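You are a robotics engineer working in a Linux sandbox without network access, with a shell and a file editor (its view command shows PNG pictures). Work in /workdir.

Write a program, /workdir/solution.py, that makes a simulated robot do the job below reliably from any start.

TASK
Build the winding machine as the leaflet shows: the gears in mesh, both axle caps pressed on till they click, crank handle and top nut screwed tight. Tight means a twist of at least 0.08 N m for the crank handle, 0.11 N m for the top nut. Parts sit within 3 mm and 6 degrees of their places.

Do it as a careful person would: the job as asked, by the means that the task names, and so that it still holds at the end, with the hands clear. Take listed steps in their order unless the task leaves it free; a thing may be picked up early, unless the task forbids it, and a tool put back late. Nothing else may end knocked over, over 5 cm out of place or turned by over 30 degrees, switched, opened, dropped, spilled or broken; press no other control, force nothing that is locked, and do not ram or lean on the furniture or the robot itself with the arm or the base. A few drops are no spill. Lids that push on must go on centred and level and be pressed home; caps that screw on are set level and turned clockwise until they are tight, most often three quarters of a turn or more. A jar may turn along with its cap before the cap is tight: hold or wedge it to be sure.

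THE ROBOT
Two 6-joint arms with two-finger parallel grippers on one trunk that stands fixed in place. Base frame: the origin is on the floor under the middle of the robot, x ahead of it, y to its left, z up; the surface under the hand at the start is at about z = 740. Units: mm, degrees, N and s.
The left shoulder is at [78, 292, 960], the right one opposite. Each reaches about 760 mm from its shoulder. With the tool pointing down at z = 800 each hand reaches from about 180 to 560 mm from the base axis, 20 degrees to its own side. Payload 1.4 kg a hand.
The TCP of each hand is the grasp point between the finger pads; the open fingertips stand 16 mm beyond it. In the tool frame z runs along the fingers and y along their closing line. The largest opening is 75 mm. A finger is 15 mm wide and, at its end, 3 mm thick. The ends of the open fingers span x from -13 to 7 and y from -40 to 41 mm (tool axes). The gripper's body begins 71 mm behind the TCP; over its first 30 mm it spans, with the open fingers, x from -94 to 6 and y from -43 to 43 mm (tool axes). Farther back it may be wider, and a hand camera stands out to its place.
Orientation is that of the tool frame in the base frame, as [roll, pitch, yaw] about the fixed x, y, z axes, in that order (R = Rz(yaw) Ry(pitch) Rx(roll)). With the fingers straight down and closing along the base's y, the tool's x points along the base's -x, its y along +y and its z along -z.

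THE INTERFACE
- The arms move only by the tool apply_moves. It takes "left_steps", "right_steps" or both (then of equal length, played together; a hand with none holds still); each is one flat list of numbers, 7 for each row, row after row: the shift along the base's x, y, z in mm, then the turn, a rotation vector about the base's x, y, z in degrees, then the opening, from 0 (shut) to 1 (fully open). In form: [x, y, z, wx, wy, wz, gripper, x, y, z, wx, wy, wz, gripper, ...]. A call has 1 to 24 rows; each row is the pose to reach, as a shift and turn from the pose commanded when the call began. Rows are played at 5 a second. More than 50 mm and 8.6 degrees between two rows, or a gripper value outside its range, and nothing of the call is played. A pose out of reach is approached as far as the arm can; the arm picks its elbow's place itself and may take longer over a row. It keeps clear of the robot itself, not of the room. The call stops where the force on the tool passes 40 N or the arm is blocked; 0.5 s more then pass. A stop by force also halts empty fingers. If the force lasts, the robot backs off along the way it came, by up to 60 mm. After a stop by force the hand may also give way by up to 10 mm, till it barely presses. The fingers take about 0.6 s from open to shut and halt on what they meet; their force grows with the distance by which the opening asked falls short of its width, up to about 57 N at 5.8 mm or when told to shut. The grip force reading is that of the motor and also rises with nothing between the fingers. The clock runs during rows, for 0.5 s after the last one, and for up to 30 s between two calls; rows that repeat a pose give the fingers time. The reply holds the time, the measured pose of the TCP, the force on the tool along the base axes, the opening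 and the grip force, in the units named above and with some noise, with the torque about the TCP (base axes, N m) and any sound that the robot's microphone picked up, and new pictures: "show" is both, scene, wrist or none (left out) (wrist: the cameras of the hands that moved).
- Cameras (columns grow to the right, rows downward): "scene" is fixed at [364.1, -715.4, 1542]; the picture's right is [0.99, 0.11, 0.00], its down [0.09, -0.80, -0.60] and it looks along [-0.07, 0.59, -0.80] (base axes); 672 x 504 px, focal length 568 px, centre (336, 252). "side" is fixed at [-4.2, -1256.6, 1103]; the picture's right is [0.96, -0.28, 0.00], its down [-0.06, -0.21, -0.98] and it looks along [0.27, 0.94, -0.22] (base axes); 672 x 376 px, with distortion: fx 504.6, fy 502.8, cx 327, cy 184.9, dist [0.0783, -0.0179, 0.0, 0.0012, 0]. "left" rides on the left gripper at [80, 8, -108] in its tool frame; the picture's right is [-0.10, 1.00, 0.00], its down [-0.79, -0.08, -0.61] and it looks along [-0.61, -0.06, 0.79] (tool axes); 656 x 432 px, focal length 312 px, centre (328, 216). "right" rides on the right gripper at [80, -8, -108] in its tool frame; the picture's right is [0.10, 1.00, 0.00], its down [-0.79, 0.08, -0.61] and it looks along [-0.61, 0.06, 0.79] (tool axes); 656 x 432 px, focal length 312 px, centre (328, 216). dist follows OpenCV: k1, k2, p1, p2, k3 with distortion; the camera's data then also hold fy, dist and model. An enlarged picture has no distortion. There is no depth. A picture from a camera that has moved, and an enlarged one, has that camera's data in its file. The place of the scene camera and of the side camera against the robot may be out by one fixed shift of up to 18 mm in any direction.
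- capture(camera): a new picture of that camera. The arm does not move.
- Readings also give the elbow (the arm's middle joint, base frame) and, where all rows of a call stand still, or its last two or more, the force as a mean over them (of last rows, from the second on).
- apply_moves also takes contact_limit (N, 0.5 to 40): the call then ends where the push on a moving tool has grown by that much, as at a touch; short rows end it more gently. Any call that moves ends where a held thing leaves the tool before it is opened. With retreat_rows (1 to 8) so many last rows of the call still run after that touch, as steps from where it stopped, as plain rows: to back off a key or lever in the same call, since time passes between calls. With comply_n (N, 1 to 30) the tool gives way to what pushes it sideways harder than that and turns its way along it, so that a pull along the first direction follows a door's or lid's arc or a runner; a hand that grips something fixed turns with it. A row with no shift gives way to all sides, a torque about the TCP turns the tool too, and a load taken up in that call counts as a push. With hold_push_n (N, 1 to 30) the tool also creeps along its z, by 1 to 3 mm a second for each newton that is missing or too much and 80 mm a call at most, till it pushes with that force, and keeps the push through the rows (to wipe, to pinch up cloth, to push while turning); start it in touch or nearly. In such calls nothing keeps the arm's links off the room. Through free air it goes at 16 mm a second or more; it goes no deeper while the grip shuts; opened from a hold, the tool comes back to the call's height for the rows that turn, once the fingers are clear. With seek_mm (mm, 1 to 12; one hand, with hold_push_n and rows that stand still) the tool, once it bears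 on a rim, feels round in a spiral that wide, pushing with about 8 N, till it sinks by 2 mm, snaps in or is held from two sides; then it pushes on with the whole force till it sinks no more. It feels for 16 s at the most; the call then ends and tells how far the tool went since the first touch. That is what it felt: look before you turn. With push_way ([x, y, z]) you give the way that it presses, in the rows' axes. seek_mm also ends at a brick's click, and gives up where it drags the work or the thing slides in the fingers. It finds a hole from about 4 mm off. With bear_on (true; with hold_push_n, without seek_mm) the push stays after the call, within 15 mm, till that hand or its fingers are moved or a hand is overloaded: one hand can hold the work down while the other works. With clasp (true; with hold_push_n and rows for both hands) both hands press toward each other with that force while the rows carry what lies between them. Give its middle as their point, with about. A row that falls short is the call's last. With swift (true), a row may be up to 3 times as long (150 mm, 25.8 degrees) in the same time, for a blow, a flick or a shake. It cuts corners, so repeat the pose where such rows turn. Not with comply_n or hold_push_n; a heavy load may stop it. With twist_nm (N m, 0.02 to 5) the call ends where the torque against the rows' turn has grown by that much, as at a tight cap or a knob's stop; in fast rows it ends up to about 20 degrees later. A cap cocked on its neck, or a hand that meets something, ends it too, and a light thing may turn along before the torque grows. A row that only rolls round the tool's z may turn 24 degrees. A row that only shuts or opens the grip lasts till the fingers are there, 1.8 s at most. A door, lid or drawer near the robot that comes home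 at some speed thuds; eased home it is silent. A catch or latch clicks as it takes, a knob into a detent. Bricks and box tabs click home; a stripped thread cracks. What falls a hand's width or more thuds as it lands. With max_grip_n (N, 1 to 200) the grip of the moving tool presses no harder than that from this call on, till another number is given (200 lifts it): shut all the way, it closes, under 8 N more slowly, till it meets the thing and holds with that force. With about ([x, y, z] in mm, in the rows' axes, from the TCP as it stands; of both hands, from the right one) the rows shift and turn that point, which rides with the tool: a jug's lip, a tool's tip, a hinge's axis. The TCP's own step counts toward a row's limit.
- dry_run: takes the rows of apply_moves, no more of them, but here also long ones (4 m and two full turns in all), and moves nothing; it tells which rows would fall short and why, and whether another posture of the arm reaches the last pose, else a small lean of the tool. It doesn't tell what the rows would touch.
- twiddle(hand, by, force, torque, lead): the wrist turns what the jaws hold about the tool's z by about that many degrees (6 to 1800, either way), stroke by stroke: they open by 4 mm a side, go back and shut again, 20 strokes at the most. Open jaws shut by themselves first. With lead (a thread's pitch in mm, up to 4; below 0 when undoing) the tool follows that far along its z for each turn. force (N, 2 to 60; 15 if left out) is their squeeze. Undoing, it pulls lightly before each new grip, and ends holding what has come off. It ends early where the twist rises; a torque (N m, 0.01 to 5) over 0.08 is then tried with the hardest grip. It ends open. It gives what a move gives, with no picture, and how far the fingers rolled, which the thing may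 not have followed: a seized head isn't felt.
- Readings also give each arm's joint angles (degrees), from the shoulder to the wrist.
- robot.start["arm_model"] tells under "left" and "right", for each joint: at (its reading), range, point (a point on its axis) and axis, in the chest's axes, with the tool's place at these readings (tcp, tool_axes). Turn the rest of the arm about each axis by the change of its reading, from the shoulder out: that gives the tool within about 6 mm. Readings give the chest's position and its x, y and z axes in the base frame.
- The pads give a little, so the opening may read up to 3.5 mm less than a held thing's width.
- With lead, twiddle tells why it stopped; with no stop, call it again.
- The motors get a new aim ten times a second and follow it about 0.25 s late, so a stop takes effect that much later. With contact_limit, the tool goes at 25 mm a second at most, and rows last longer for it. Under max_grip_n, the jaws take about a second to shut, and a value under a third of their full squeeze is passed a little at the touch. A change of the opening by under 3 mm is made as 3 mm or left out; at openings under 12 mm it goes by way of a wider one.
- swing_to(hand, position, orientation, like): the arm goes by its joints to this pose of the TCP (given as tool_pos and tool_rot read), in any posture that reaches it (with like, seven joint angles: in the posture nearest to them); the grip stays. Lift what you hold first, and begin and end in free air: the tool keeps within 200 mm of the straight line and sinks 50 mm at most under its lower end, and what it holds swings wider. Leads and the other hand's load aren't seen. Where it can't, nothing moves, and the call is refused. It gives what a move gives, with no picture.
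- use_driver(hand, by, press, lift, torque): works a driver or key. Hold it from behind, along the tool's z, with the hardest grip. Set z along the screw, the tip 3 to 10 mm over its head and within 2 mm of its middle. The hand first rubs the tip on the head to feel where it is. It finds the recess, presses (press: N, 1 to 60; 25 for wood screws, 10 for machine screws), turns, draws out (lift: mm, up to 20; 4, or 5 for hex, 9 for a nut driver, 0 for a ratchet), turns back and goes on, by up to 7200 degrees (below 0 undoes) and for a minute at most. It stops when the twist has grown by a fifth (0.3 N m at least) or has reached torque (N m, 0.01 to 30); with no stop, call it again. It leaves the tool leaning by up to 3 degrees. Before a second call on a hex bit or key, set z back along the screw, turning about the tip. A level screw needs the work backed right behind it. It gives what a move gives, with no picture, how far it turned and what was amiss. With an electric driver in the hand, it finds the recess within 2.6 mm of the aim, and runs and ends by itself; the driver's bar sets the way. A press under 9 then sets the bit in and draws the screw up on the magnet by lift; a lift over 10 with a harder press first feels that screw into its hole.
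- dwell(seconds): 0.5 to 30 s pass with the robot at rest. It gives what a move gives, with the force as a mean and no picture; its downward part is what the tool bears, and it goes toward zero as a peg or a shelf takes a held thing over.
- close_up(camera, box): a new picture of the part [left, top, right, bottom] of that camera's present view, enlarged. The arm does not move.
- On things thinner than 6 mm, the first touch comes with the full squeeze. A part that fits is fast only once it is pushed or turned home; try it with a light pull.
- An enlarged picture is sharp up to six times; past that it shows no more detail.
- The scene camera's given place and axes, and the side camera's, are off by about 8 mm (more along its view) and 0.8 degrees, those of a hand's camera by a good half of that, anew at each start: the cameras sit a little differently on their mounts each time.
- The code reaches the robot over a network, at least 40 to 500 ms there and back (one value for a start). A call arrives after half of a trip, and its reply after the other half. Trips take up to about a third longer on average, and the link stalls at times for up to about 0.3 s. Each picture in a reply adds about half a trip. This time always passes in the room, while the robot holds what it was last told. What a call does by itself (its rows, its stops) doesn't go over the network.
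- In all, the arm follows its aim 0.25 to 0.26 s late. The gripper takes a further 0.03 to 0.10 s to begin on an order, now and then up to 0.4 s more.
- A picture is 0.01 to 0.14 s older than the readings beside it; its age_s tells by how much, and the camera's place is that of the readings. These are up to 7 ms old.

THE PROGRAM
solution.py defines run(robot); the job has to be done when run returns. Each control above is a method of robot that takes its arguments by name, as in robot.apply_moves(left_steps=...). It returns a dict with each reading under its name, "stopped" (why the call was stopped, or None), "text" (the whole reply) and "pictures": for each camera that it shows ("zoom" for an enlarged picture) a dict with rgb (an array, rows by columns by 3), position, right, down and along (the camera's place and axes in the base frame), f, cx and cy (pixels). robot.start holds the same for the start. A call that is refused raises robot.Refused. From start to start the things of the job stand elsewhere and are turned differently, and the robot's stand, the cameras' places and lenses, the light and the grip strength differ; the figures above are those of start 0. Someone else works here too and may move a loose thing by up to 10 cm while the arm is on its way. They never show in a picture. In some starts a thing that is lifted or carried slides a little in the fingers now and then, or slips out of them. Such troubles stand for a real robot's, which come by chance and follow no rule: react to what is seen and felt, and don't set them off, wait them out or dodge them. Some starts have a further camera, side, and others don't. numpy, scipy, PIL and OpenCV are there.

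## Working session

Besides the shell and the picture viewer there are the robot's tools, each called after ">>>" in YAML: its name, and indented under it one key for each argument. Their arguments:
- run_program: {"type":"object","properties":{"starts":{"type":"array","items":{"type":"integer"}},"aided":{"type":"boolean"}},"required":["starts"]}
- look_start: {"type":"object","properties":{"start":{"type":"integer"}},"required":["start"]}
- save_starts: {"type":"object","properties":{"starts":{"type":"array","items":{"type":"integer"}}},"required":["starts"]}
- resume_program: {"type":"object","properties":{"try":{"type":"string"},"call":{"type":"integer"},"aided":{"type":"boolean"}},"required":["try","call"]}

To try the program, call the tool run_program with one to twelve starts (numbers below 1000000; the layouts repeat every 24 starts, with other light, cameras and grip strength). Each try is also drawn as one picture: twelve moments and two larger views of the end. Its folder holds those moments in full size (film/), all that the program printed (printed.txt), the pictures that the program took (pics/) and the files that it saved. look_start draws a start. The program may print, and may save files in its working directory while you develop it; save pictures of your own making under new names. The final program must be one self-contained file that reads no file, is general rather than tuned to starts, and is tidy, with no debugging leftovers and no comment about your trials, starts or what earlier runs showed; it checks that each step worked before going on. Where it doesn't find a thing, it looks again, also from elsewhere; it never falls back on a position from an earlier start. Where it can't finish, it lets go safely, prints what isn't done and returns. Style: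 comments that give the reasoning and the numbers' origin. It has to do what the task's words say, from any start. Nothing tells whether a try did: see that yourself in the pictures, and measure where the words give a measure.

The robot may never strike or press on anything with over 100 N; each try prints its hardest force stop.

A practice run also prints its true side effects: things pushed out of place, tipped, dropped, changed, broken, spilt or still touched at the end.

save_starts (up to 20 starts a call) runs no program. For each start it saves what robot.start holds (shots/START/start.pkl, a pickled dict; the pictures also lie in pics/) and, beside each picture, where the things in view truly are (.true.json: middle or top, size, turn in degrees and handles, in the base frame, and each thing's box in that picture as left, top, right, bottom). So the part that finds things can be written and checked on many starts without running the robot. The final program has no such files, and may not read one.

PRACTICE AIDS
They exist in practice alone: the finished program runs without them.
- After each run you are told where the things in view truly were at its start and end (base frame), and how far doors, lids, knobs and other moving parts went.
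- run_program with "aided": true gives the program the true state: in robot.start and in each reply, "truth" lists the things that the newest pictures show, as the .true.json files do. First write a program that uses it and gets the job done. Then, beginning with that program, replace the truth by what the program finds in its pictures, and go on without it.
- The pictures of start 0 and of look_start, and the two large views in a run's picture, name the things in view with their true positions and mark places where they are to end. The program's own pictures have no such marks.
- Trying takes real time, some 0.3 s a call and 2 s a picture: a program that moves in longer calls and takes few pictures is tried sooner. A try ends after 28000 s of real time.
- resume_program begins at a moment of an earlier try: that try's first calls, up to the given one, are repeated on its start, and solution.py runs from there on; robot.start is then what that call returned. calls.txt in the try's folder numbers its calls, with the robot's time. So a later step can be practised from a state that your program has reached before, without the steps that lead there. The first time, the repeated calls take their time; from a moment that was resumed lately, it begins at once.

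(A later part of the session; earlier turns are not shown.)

>>> run_program:
  starts: [154,166,167,169,171,174,177,179,180,183,185,188]

```text
start 154: the program ran to its end; ended at 2500 s after 1293 calls; force stops 0; side effects: none; picture: runs/065_start154/film.png
truly, at the start (base frame, mm): machine base middle [523.0, -115.0, 816.0], turned -178.0 degrees; large gear middle [577.0, -271.0, 757.0], turned 91.0 degrees; idler gear middle [423.0, -453.0, 756.0], turned -78.0 degrees; spindle gear middle [455.0, -293.0, 780.0], turned -153.0 degrees; yarn plate middle [717.0, 207.0, 754.0], turned -165.0 degrees; winding core middle [533.0, 343.0, 776.0], turned -126.0 degrees; yarn guide middle [644.0, 294.0, 801.0], turned -2.0 degrees; axle cap middle [432.0, -351.0, 753.0], turned 162.0 degrees; axle cap middle [496.0, -504.0, 750.0], turned 28.0 degrees; crank handle middle [678.0, -468.0, 755.0], turned -70.0 degrees; top nut middle [488.0, 120.0, 752.0], turned -1.0 degrees; machine parts board middle [582.0, 236.0, 751.0], turned -92.0 degrees; gear board middle [566.0, -385.0, 749.0], turned -90.0 degrees
truly, at the end (base frame, mm): machine base middle [520.0, -117.0, 816.0], turned 180.0 degrees; large gear middle [445.0, -117.0, 775.0], turned 59.0 degrees; idler gear middle [524.0, -117.0, 775.0], turned -147.0 degrees; spindle gear middle [566.0, -117.0, 798.0], turned -174.0 degrees; yarn plate middle [566.0, -117.0, 812.0], turned -172.0 degrees; winding core middle [566.0, -117.0, 850.0], turned -172.0 degrees; yarn guide middle [640.0, -117.0, 801.0], turned -1.0 degrees; axle cap middle [524.0, -117.0, 794.0], turned 133.0 degrees; axle cap middle [445.0, -117.0, 794.0], turned 69.0 degrees; crank handle middle [465.0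, -84.0, 796.0], turned -70.0 degrees; top nut middle [566.0, -117.0, 890.0], turned -59.0 degrees; gear board middle [566.0, -385.0, 749.0], turned -90.0 degrees; machine parts board middle [582.0, 236.0, 751.0], turned -92.0 degrees
truly, parts that move: light switch rocker turns from -7 (shut) to 7 (open) degrees: 7 at the start, 7 to 7 on the way, 7 at the end
At the large gear: the right arm was stopped in row 7 (right hand): the held thing left the tool.
At the crank handle: the right arm was stopped in row 8 (right hand): the held thing left the tool.
The winding machine is built.

start 166: the program ran to its end; ended at 1943 s after 1191 calls; force stops 0; side effects: none; picture: runs/065_start166/film.png
truly, at the start (base frame, mm): machine base middle [493.0, 38.0, 816.0], turned -148.0 degrees; large gear middle [521.0, -225.0, 757.0], turned 132.0 degrees; idler gear middle [377.0, -242.0, 757.0], turned 106.0 degrees; spindle gear middle [371.0, -370.0, 778.0], turned 155.0 degrees; yarn plate middle [489.0, 350.0, 754.0], turned -3.0 degrees; winding core middle [398.0, 221.0, 776.0], turned -62.0 degrees; yarn guide middle [562.0, 401.0, 801.0], turned 5.0 degrees; axle cap middle [389.0, -313.0, 753.0], turned -11.0 degrees; axle cap middle [649.0, -368.0, 753.0], turned -39.0 degrees; crank handle middle [685.0, -260.0, 749.0], turned 39.0 degrees; top nut middle [368.0, 380.0, 754.0], turned 31.0 degrees; machine parts board middle [508.0, 335.0, 751.0], turned -85.0 degrees; gear board middle [515.0, -292.0, 749.0], turned -84.0 degrees
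truly, at the end (base frame, mm): machine base middle [485.0, 45.0, 816.0], turned -148.0 degrees; large gear middle [421.0, 6.0, 775.0], turned 41.0 degrees; idler gear middle [488.0, 47.0, 775.0], turned -1.0 degrees; spindle gear middle [524.0, 70.0, 798.0], turned 156.0 degrees; yarn plate middle [524.0, 70.0, 812.0], turned -22.0 degrees; winding core middle [524.0, 70.0, 850.0], turned -22.0 degrees; yarn guide middle [586.0, 109.0, 801.0], turned -148.0 degrees; axle cap middle [421.0, 6.0, 794.0], turned 12.0 degrees; axle cap middle [488.0, 47.0, 794.0], turned -8.0 degrees; crank handle middle [450.0, 31.0, 796.0], turned -79.0 degrees; top nut middle [524.0, 70.0, 890.0], turned 43.0 degrees; machine parts board middle [508.0, 335.0, 751.0], turned -85.0 degrees; gear board middle [515.0, -292.0, 749.0], turned -84.0 degrees
At the yarn guide: the yarn guide is not where it was.
At the yarn guide: the yarn guide is not where it was.
The winding machine is built.

start 167: the program ran to its end; ended at 1679 s after 1015 calls; force stops 0; side effects: none; picture: runs/065_start167/film.png
truly, at the start (base frame, mm): machine base middle [379.0, -42.0, 816.0], turned -10.0 degrees; large gear middle [406.0, -240.0, 757.0], turned 86.0 degrees; idler gear middle [295.0, -430.0, 757.0], turned 174.0 degrees; spindle gear middle [261.0, -242.0, 780.0], turned 60.0 degrees; yarn plate middle [435.0, 188.0, 754.0], turned 81.0 degrees; winding core middle [518.0, 313.0, 776.0], turned 20.0 degrees; yarn guide middle [448.0, 301.0, 801.0], turned -6.0 degrees; axle cap middle [370.0, -368.0, 753.0], turned -169.0 degrees; axle cap middle [552.0, -325.0, 747.0], turned -152.0 degrees; crank handle middle [249.0, -336.0, 755.0], turned -129.0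 degrees; top nut middle [358.0, 290.0, 754.0], turned 31.0 degrees; machine parts board middle [381.0, 247.0, 751.0], turned -96.0 degrees; gear board middle [360.0, -320.0, 749.0], turned -87.0 degrees; machine leaflet middle [667.0, -56.0, 873.0], turned -93.0 degrees
truly, at the end (base frame, mm): machine base middle [377.0, -46.0, 816.0], turned -13.0 degrees; large gear middle [449.0, -63.0, 775.0], turned 173.0 degrees; idler gear middle [373.0, -45.0, 775.0], turned 74.0 degrees; spindle gear middle [331.0, -36.0, 798.0], turned -139.0 degrees; yarn plate middle [331.0, -36.0, 812.0], turned 133.0 degrees; winding core middle [331.0, -36.0, 850.0], turned 43.0 degrees; yarn guide middle [259.0, -20.0, 801.0], turned 167.0 degrees; axle cap middle [450.0, -63.0, 794.0], turned -173.0 degrees; axle cap middle [373.0, -45.0, 794.0], turned -105.0 degrees; crank handle middle [412.0, -58.0, 796.0], turned 56.0 degrees; top nut middle [332.0, -36.0, 890.0], turned 38.0 degrees; gear board middle [360.0, -320.0, 749.0], turned -87.0 degrees; machine parts board middle [381.0, 247.0, 751.0], turned -96.0 degrees
The winding machine is built.

start 169: the program ran to its end; ended at 1649 s after 1015 calls; force stops 0; side effects: none; picture: runs/065_start169/film.png
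truly, at the start (base frame, mm): machine base middle [460.0, 65.0, 816.0], turned 131.0 degrees; large gear middle [622.0, -218.0, 757.0], turned 85.0 degrees; idler gear middle [471.0, -143.0, 757.0], turned -126.0 degrees; spindle gear middle [408.0, -345.0, 778.0], turned -17.0 degrees; yarn plate middle [541.0, 300.0, 754.0], turned 169.0 degrees; winding core middle [428.0, 457.0, 776.0], turned 70.0 degrees; yarn guide middle [559.0, 449.0, 801.0], turned -4.0 degrees; axle cap middle [364.0, -130.0, 747.0], turned -92.0 degrees; axle cap middle [498.0, -265.0, 753.0], turned -175.0 degrees; crank handle middle [359.0, -292.0, 750.0], turned -162.0 degrees; top nut middle [669.0, 468.0, 748.0], turned -41.0 degrees; machine parts board middle [495.0, 393.0, 751.0], turned -94.0 degrees; gear board middle [525.0, -227.0, 749.0], turned -92.0 degrees
truly, at the end (base frame, mm): machine base middle [456.0, 64.0, 816.0], turned 131.0 degrees; large gear middle [407.0, 121.0, 775.0], turned 57.0 degrees; idler gear middle [458.0, 61.0, 775.0], turned 35.0 degrees; spindle gear middle [486.0, 29.0, 798.0], turned -172.0 degrees; yarn plate middle [486.0, 29.0, 812.0], turned -80.0 degrees; winding core middle [486.0, 29.0, 850.0], turned -170.0 degrees; yarn guide middle [534.0, -27.0, 801.0], turned -51.0 degrees; axle cap middle [458.0, 61.0, 794.0], turned -82.0 degrees; axle cap middle [407.0, 121.0, 794.0], turned 174.0 degrees; crank handle middle [428.0, 153.0, 796.0], turned -81.0 degrees; top nut middle [486.0, 29.0, 890.0], turned -81.0 degrees; machine parts board middle [495.0, 393.0, 751.0], turned -94.0 degrees; gear board middle [525.0, -227.0, 749.0], turned -92.0 degrees
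truly, parts that move: light switch rocker turns from -7 (shut) to 7 (open) degrees: 7 at the start, 7 to 7 on the way, 7 at the end
The winding machine is built.

start 171: the program ran to its end; ended at 1846 s after 1005 calls; force stops 0; side effects: none; picture: runs/065_start171/film.png
truly, at the start (base frame, mm): machine base middle [396.0, -107.0, 816.0], turned -13.0 degrees; large gear middle [534.0, -385.0, 757.0], turned -24.0 degrees; idler gear middle [380.0, -279.0, 757.0], turned -85.0 degrees; spindle gear middle [281.0, -414.0, 778.0], turned 37.0 degrees; yarn plate middle [476.0, 155.0, 754.0], turned 141.0 degrees; winding core middle [564.0, 333.0, 774.0], turned 148.0 degrees; yarn guide middle [478.0, 291.0, 801.0], turned -2.0 degrees; axle cap middle [570.0, -500.0, 747.0], turned 172.0 degrees; axle cap middle [356.0, -395.0, 753.0], turned 28.0 degrees; crank handle middle [524.0, -536.0, 749.0], turned 115.0 degrees; top nut middle [565.0, 254.0, 752.0], turned 53.0 degrees; gear board middle [433.0, -370.0, 749.0], turned -91.0 degrees; machine parts board middle [416.0, 234.0, 751.0], turned -92.0 degrees
truly, at the end (base frame, mm): machine base middle [403.0, -120.0, 816.0], turned -17.0 degrees; large gear middle [474.0, -142.0, 775.0], turned -168.0 degrees; idler gear middle [399.0, -118.0, 775.0], turned 128.0 degrees; spindle gear middle [359.0, -106.0, 798.0], turned 109.0 degrees; yarn plate middle [359.0, -106.0, 812.0], turned -160.0 degrees; winding core middle [359.0, -106.0, 850.0], turned -160.0 degrees; yarn guide middle [289.0, -84.0, 801.0], turned -17.0 degrees; axle cap middle [474.0, -142.0, 794.0], turned -139.0 degrees; axle cap middle [400.0, -119.0, 794.0], turned 41.0 degrees; crank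 handle middle [437.0, -150.0, 796.0], turned 96.0 degrees; top nut middle [359.0, -106.0, 890.0], turned 28.0 degrees; gear board middle [433.0, -370.0, 749.0], turned -91.0 degrees; machine parts board middle [416.0, 234.0, 751.0], turned -92.0 degrees
truly, parts that move: light switch rocker turns from -7 (shut) to 7 (open) degrees: 7 at the start, 7 to 7 on the way, 7 at the end
The winding machine is built.

start 174: the program ran to its end; ended at 2534 s after 1372 calls; force stops 0; side effects: none; picture: runs/065_start174/film.png
truly, at the start (base frame, mm): machine base middle [440.0, -132.0, 816.0], turned 62.0 degrees; large gear middle [523.0, -387.0, 757.0], turned -89.0 degrees; idler gear middle [312.0, -357.0, 756.0], turned 165.0 degrees; spindle gear middle [344.0, -459.0, 780.0], turned 138.0 degrees; yarn plate middle [564.0, 129.0, 754.0], turned -115.0 degrees; winding core middle [511.0, 301.0, 774.0], turned -177.0 degrees; yarn guide middle [526.0, 235.0, 801.0], turned 0.0 degrees; axle cap middle [566.0, -559.0, 747.0], turned -73.0 degrees; axle cap middle [426.0, -552.0, 747.0], turned 175.0 degrees; crank handle middle [429.0, -385.0, 755.0], turned 148.0 degrees; top nut middle [418.0, 194.0, 754.0], turned -54.0 degrees; gear board middle [459.0, -424.0, 749.0], turned -89.0 degrees; machine parts board middle [466.0, 175.0, 751.0], turned -90.0 degrees
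truly, at the end (base frame, mm): machine base middle [437.0, -132.0, 816.0], turned 62.0 degrees; large gear middle [472.0, -66.0, 775.0], turned 23.0 degrees; idler gear middle [435.0, -135.0, 775.0], turned 115.0 degrees; spindle gear middle [415.0, -173.0, 798.0], turned -139.0 degrees; yarn plate middle [415.0, -173.0, 812.0], turned -137.0 degrees; winding core middle [415.0, -173.0, 850.0], turned 43.0 degrees; yarn guide middle [381.0, -238.0, 801.0], turned 63.0 degrees; axle cap middle [471.0, -65.0, 794.0], turned 52.0 degrees; axle cap middle [435.0, -135.0, 794.0], turned -112.0 degrees; crank handle middle [507.0, -51.0, 796.0], turned -163.0 degrees; top nut middle [415.0, -172.0, 890.0], turned -61.0 degrees; gear board middle [459.0, -424.0, 749.0], turned -89.0 degrees; machine parts board middle [466.0, 175.0, 751.0], turned -90.0 degrees
truly, parts that move: light switch rocker turns from -7 (shut) to 7 (open) degrees: 7 at the start, 7 to 7 on the way, 7 at the end
At the large gear: the large gear is not where it was.
At the large gear: the right arm was stopped in row 9 (right hand): the held thing left the tool.
At the crank handle: the crank handle does not go on.
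At the crank handle: the crank handle does not go on.
The winding machine is built.

start 177: the program ran to its end; ended at 1659 s after 988 calls; force stops 0; side effects: none; picture: runs/065_start177/film.png
truly, at the start (base frame, mm): machine base middle [390.0, -76.0, 816.0], turned 163.0 degrees; large gear middle [484.0, -384.0, 757.0], turned 27.0 degrees; idler gear middle [261.0, -474.0, 755.0], turned -160.0 degrees; spindle gear middle [339.0, -323.0, 778.0], turned 140.0 degrees; yarn plate middle [303.0, 170.0, 754.0], turned 59.0 degrees; winding core middle [367.0, 293.0, 776.0], turned 150.0 degrees; yarn guide middle [482.0, 241.0, 801.0], turned -2.0 degrees; axle cap middle [317.0, -552.0, 753.0], turned -174.0 degrees; axle cap middle [555.0, -517.0, 753.0], turned -112.0 degrees; crank handle middle [304.0, -389.0, 755.0], turned 91.0 degrees; top nut middle [257.0, 265.0, 748.0], turned 82.0 degrees; machine parts board middle [420.0, 183.0, 751.0], turned -92.0 degrees; gear board middle [419.0, -443.0, 749.0], turned -89.0 degrees
truly, at the end (base frame, mm): machine base middle [383.0, -81.0, 816.0], turned 159.0 degrees; large gear middle [313.0, -54.0, 775.0], turned -31.0 degrees; idler gear middle [386.0, -83.0, 775.0], turned -125.0 degrees; spindle gear middle [426.0, -98.0, 798.0], turned 136.0 degrees; yarn plate middle [426.0, -98.0, 812.0], turned 48.0 degrees; winding core middle [426.0, -98.0, 850.0], turned 138.0 degrees; yarn guide middle [495.0, -124.0, 801.0], turned -22.0 degrees; axle cap middle [386.0, -82.0, 794.0], turned 14.0 degrees; axle cap middle [313.0, -54.0, 794.0], turned -10.0 degrees; crank handle middle [345.0, -74.0, 796.0], turned -124.0 degrees; top nut middle [426.0, -97.0, 890.0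], turned 51.0 degrees; gear board middle [419.0, -443.0, 749.0], turned -89.0 degrees; machine parts board middle [420.0, 183.0, 751.0], turned -92.0 degrees
The winding machine is built.

start 179: the program ran to its end; ended at 1809 s after 1060 calls; force stops 0; side effects: none; picture: runs/065_start179/film.png
truly, at the start (base frame, mm): machine base middle [377.0, -55.0, 816.0], turned -161.0 degrees; large gear middle [488.0, -333.0, 757.0], turned -89.0 degrees; idler gear middle [363.0, -347.0, 757.0], turned -139.0 degrees; spindle gear middle [339.0, -462.0, 780.0], turned -27.0 degrees; yarn plate middle [406.0, 157.0, 754.0], turned 130.0 degrees; winding core middle [297.0, 255.0, 776.0], turned 97.0 degrees; yarn guide middle [467.0, 279.0, 801.0], turned -19.0 degrees; axle cap middle [259.0, -359.0, 747.0], turned 17.0 degrees; axle cap middle [552.0, -422.0, 753.0], turned -130.0 degrees; crank handle middle [284.0, -322.0, 755.0], turned -95.0 degrees; top nut middle [386.0, 289.0, 754.0], turned 152.0 degrees; machine parts board middle [391.0, 242.0, 751.0], turned -109.0 degrees; gear board middle [424.0, -370.0, 749.0], turned -89.0 degrees; machine leaflet middle [699.0, -49.0, 873.0], turned -90.0 degrees
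truly, at the end (base frame, mm): machine base middle [372.0, -55.0, 816.0], turned -157.0 degrees; large gear middle [303.0, -84.0, 775.0], turned -173.0 degrees; idler gear middle [376.0, -54.0, 775.0], turned 71.0 degrees; spindle gear middle [414.0, -37.0, 798.0], turned 129.0 degrees; yarn plate middle [414.0, -37.0, 812.0], turned -139.0 degrees; winding core middle [414.0, -37.0, 850.0], turned 131.0 degrees; yarn guide middle [482.0, -8.0, 801.0], turned -157.0 degrees; axle cap middle [375.0, -54.0, 794.0], turned -169.0 degrees; axle cap middle [303.0, -84.0, 794.0], turned -100.0 degrees; crank handle middle [265.0, -89.0, 796.0], turned -109.0 degrees; top nut middle [414.0, -37.0, 890.0], turned 88.0 degrees; gear board middle [424.0, -370.0, 749.0], turned -89.0 degrees; machine parts board middle [391.0, 242.0, 751.0], turned -109.0 degrees
truly, parts that move: light switch rocker turns from -7 (shut) to 7 (open) degrees: 7 at the start, 7 to 7 on the way, 7 at the end
At the top nut: the left arm was stopped in row 8 (left hand): the held thing left the tool.
At the top nut: the left arm was stopped in row 8 (left hand): the held thing left the tool.
The winding machine is built.

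start 180: the program ran to its end; ended at 1842 s after 1079 calls; force stops 0; side effects: none; picture: runs/065_start180/film.png
truly, at the start (base frame, mm): machine base middle [501.0, 65.0, 816.0], turned -160.0 degrees; large gear middle [601.0, -176.0, 757.0], turned -17.0 degrees; idler gear middle [465.0, -211.0, 757.0], turned 10.0 degrees; spindle gear middle [415.0, -363.0, 778.0], turned -28.0 degrees; yarn plate middle [557.0, 296.0, 754.0], turned -108.0 degrees; winding core middle [542.0, 473.0, 774.0], turned -15.0 degrees; yarn guide middle [578.0, 395.0, 801.0], turned -18.0 degrees; axle cap middle [398.0, -175.0, 753.0], turned -49.0 degrees; axle cap middle [360.0, -272.0, 747.0], turned 146.0 degrees; crank handle middle [690.0, -320.0, 749.0], turned 25.0 degrees; top nut middle [442.0, 273.0, 754.0], turned -176.0 degrees; gear board middle [522.0, -236.0, 749.0], turned -88.0 degrees; machine parts board middle [503.0, 356.0, 751.0], turned -108.0 degrees
truly, at the end (base frame, mm): machine base middle [464.0, 55.0, 816.0], turned -159.0 degrees; large gear middle [394.0, 28.0, 775.0], turned 92.0 degrees; idler gear middle [468.0, 56.0, 775.0], turned 74.0 degrees; spindle gear middle [507.0, 72.0, 798.0], turned -30.0 degrees; yarn plate middle [507.0, 72.0, 812.0], turned 152.0 degrees; winding core middle [507.0, 72.0, 850.0], turned -118.0 degrees; yarn guide middle [576.0, 98.0, 801.0], turned -159.0 degrees; axle cap middle [467.0, 56.0, 794.0], turned -38.0 degrees; axle cap middle [394.0, 28.0, 794.0], turned 144.0 degrees; crank handle middle [393.0, 66.0, 796.0], turned 63.0 degrees; top nut middle [507.0, 72.0, 890.0], turned 166.0 degrees; machine parts board middle [503.0, 356.0, 751.0], turned -108.0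 degrees; gear board middle [522.0, -236.0, 749.0], turned -88.0 degrees
The winding machine is built.

start 183: the program ran to its end; ended at 1993 s after 1143 calls; force stops 0; side effects: none; picture: runs/065_start183/film.png
truly, at the start (base frame, mm): machine base middle [483.0, -14.0, 816.0], turned -2.0 degrees; large gear middle [577.0, -290.0, 757.0], turned -2.0 degrees; idler gear middle [396.0, -270.0, 757.0], turned 31.0 degrees; spindle gear middle [514.0, -404.0, 780.0], turned -83.0 degrees; yarn plate middle [462.0, 174.0, 754.0], turned -36.0 degrees; winding core middle [672.0, 240.0, 774.0], turned -14.0 degrees; yarn guide middle [583.0, 271.0, 801.0], turned -7.0 degrees; axle cap middle [436.0, -492.0, 747.0], turned 11.0 degrees; axle cap middle [590.0, -505.0, 747.0], turned -32.0 degrees; crank handle middle [467.0, -521.0, 749.0], turned 53.0 degrees; top nut middle [538.0, 336.0, 752.0], turned -129.0 degrees; gear board middle [530.0, -373.0, 749.0], turned -91.0 degrees; machine parts board middle [516.0, 218.0, 751.0], turned -97.0 degrees
truly, at the end (base frame, mm): machine base middle [478.0, 4.0, 816.0], turned 4.0 degrees; large gear middle [552.0, 10.0, 775.0], turned -48.0 degrees; idler gear middle [474.0, 4.0, 775.0], turned 87.0 degrees; spindle gear middle [431.0, 1.0, 798.0], turned 154.0 degrees; yarn plate middle [431.0, 1.0, 812.0], turned 156.0 degrees; winding core middle [431.0, 1.0, 850.0], turned 156.0 degrees; yarn guide middle [358.0, -5.0, 801.0], turned 6.0 degrees; axle cap middle [474.0, 4.0, 794.0], turned 135.0 degrees; axle cap middle [552.0, 10.0, 794.0], turned -8.0 degrees; crank handle middle [577.0, -18.0, 796.0], turned 25.0 degrees; top nut middle [432.0, 1.0, 890.0], turned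 136.0 degrees; gear board middle [530.0, -373.0, 749.0], turned -91.0 degrees; machine parts board middle [516.0, 218.0, 751.0], turned -97.0 degrees
The winding machine is built.

start 185: the program ran to its end; ended at 2153 s after 1152 calls; force stops 0; side effects: none; picture: runs/065_start185/film.png
truly, at the start (base frame, mm): machine base middle [324.0, -83.0, 816.0], turned -178.0 degrees; large gear middle [432.0, -276.0, 757.0], turned -172.0 degrees; idler gear middle [219.0, -287.0, 756.0], turned 175.0 degrees; spindle gear middle [468.0, -455.0, 780.0], turned -44.0 degrees; yarn plate middle [250.0, 193.0, 754.0], turned -81.0 degrees; winding core middle [416.0, 287.0, 776.0], turned -94.0 degrees; yarn guide middle [424.0, 341.0, 801.0], turned 5.0 degrees; axle cap middle [207.0, -421.0, 747.0], turned 43.0 degrees; axle cap middle [365.0, -364.0, 753.0], turned 32.0 degrees; crank handle middle [185.0, -388.0, 749.0], turned 36.0 degrees; top nut middle [471.0, 336.0, 754.0], turned -85.0 degrees; machine parts board middle [369.0, 277.0, 751.0], turned -85.0 degrees; gear board middle [369.0, -371.0, 749.0], turned -89.0 degrees; machine leaflet middle [649.0, -112.0, 873.0], turned -90.0 degrees
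truly, at the end (base frame, mm): machine base middle [324.0, -83.0, 816.0], turned -178.0 degrees; large gear middle [249.0, -86.0, 775.0], turned -136.0 degrees; idler gear middle [328.0, -84.0, 775.0], turned 164.0 degrees; spindle gear middle [370.0, -82.0, 798.0], turned 165.0 degrees; yarn plate middle [370.0, -82.0, 812.0], turned -13.0 degrees; winding core middle [370.0, -82.0, 850.0], turned -13.0 degrees; yarn guide middle [444.0, -79.0, 801.0], turned -178.0 degrees; axle cap middle [249.0, -86.0, 794.0], turned 102.0 degrees; axle cap middle [328.0, -83.0, 794.0], turned 154.0 degrees; crank handle middle [222.0, -112.0, 796.0], turned -177.0 degrees; top nut middle [370.0, -82.0, 890.0], turned -94.0 degrees; gear board middle [369.0, -371.0, 749.0], turned -89.0 degrees; machine parts board middle [369.0, 277.0, 751.0], turned -85.0 degrees
truly, parts that move: light switch rocker turns from -7 (shut) to 7 (open) degrees: 7 at the start, 7 to 7 on the way, 7 at the end
The winding machine is built.

start 188: the program ran to its end; ended at 1779 s after 1007 calls; force stops 0; side effects: none; picture: runs/065_start188/film.png
truly, at the start (base frame, mm): machine base middle [454.0, -144.0, 816.0], turned -113.0 degrees; large gear middle [535.0, -387.0, 757.0], turned -176.0 degrees; idler gear middle [306.0, -435.0, 755.0], turned -31.0 degrees; spindle gear middle [400.0, -540.0, 780.0], turned -174.0 degrees; yarn plate middle [569.0, 170.0, 753.0], turned 81.0 degrees; winding core middle [554.0, 273.0, 776.0], turned 0.0 degrees; yarn guide middle [495.0, 267.0, 801.0], turned -8.0 degrees; axle cap middle [385.0, -482.0, 753.0], turned 153.0 degrees; axle cap middle [543.0, -543.0, 753.0], turned 152.0 degrees; crank handle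 middle [422.0, -362.0, 755.0], turned -63.0 degrees; top nut middle [377.0, 237.0, 754.0], turned 17.0 degrees; gear board middle [461.0, -438.0, 749.0], turned -87.0 degrees; machine parts board middle [427.0, 216.0, 751.0], turned -98.0 degrees; machine leaflet middle [737.0, -135.0, 873.0], turned -89.0 degrees
truly, at the end (base frame, mm): machine base middle [448.0, -136.0, 816.0], turned -114.0 degrees; large gear middle [418.0, -204.0, 775.0], turned 99.0 degrees; idler gear middle [450.0, -132.0, 775.0], turned 137.0 degrees; spindle gear middle [467.0, -93.0, 798.0], turned -99.0 degrees; yarn plate middle [467.0, -93.0, 812.0], turned 83.0 degrees; winding core middle [467.0, -93.0, 850.0], turned 83.0 degrees; yarn guide middle [498.0, -26.0, 801.0], turned -114.0 degrees; axle cap middle [450.0, -132.0, 794.0], turned 149.0 degrees; axle cap middle [418.0, -204.0, 794.0], turned 156.0 degrees; crank handle middle [412.0, -166.0, 796.0], turned -90.0 degrees; top nut middle [467.0, -94.0, 890.0], turned -8.0 degrees; gear board middle [461.0, -438.0, 749.0], turned -87.0 degrees; machine parts board middle [427.0, 216.0, 751.0], turned -98.0 degrees
truly, parts that move: light switch rocker turns from -7 (shut) to 7 (open) degrees: 7 at the start, 7 to 7 on the way, 7 at the end
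The winding machine is built.
```

```bash
cd /workdir; cmp solution.py runs/065_start188/solution.py && echo "installed = tested"; grep -n "open(\|pickle\|truth\|imwrite\|print('\|/workdir" solution.py; python3 - <<'E'
import numpy as np
# base x,y,yaw | large | idler | spindle | guide x,y,yaw | handle | nut   (true end places of the last batch)
D={154:(520,-117,180,445,-117,524,-117,566,-117,640,-117,-1,465,-84,566,-117),
166:(485,45,-148,421,6,488,47,524,70,586,109,-148,450,31,524,70),
167:(377,-46,-13,449,-63,373,-45,331,-36,259,-20,167,412,-58,332,-36),
169:(456,64,131,407,121,458,61,486,29,534,-27,-51,428,153,486,29),
171:(403,-120,-17,474,-142,399,-118,359,-106,289,-84,-17,437,-150,359,-106),
174:(437,-132,62,472,-66,435,-135,415,-173,381,-238,63,507,-51,415,-172),
177:(383,-81,159,313,-54,386,-83,426,-98,495,-124,-22,345,-74,426,-97),
179:(372,-55,-157,303,-84,376,-54,414,-37,482,-8,-157,265,-89,414,-37),
180:(464,55,-159,394,28,468,56,507,72,576,98,-159,393,66,507,72),
183:(478,4,4,552,10,474,4,431,1,358,-5,6,577,-18,432,1),
185:(324,-83,-178,249,-86,328,-84,370,-82,444,-79,-178,222,-112,370,-82),
188:(448,-136,-114,418,-204,450,-132,467,-93,498,-26,-114,412,-166,467,-94)}
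for k,v in D.items():
    b=np.array(v[:2]);u=np.array([np.cos(np.radians(v[2])),np.sin(np.radians(v[2]))])
    e=[np.linalg.norm(np.array(p)-b-x*u) for p,x in ((v[3:5],75),(v[5:7],-3.5),(v[7:9],-46),(v[9:11],-120),(v[14:16],-46))]
    e.append(abs(np.linalg.norm(np.subtract(v[12:14],v[3:5]))-38))
    print(k,'worst mm %.1f'%max(e),'guide turn',(v[11]-v[2]+90)%180-90)
E
```

```text
installed = tested
154 worst mm 0.6 guide turn -1
166 worst mm 0.9 guide turn 0
167 worst mm 1.5 guide turn 0
169 worst mm 0.8 guide turn -2
171 worst mm 1.2 guide turn 0
174 worst mm 0.7 guide turn 1
177 worst mm 0.8 guide turn -1
179 worst mm 0.9 guide turn 0
180 worst mm 0.8 guide turn 0
183 worst mm 1.1 guide turn 2
185 worst mm 1.2 guide turn 0
188 worst mm 1.2 guide turn 0
```

View /workdir/runs/065_start180/film.png

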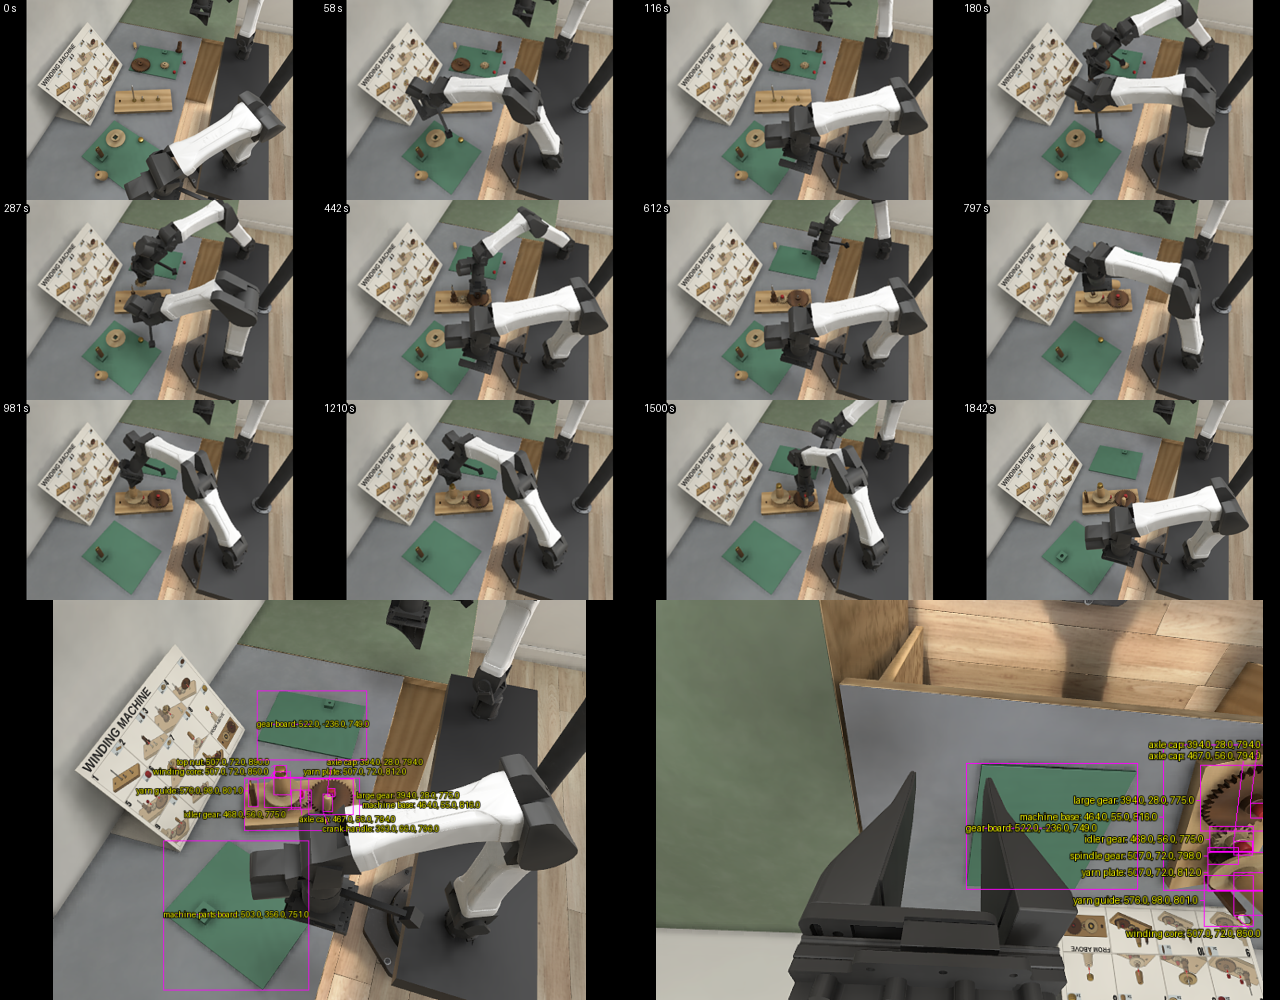

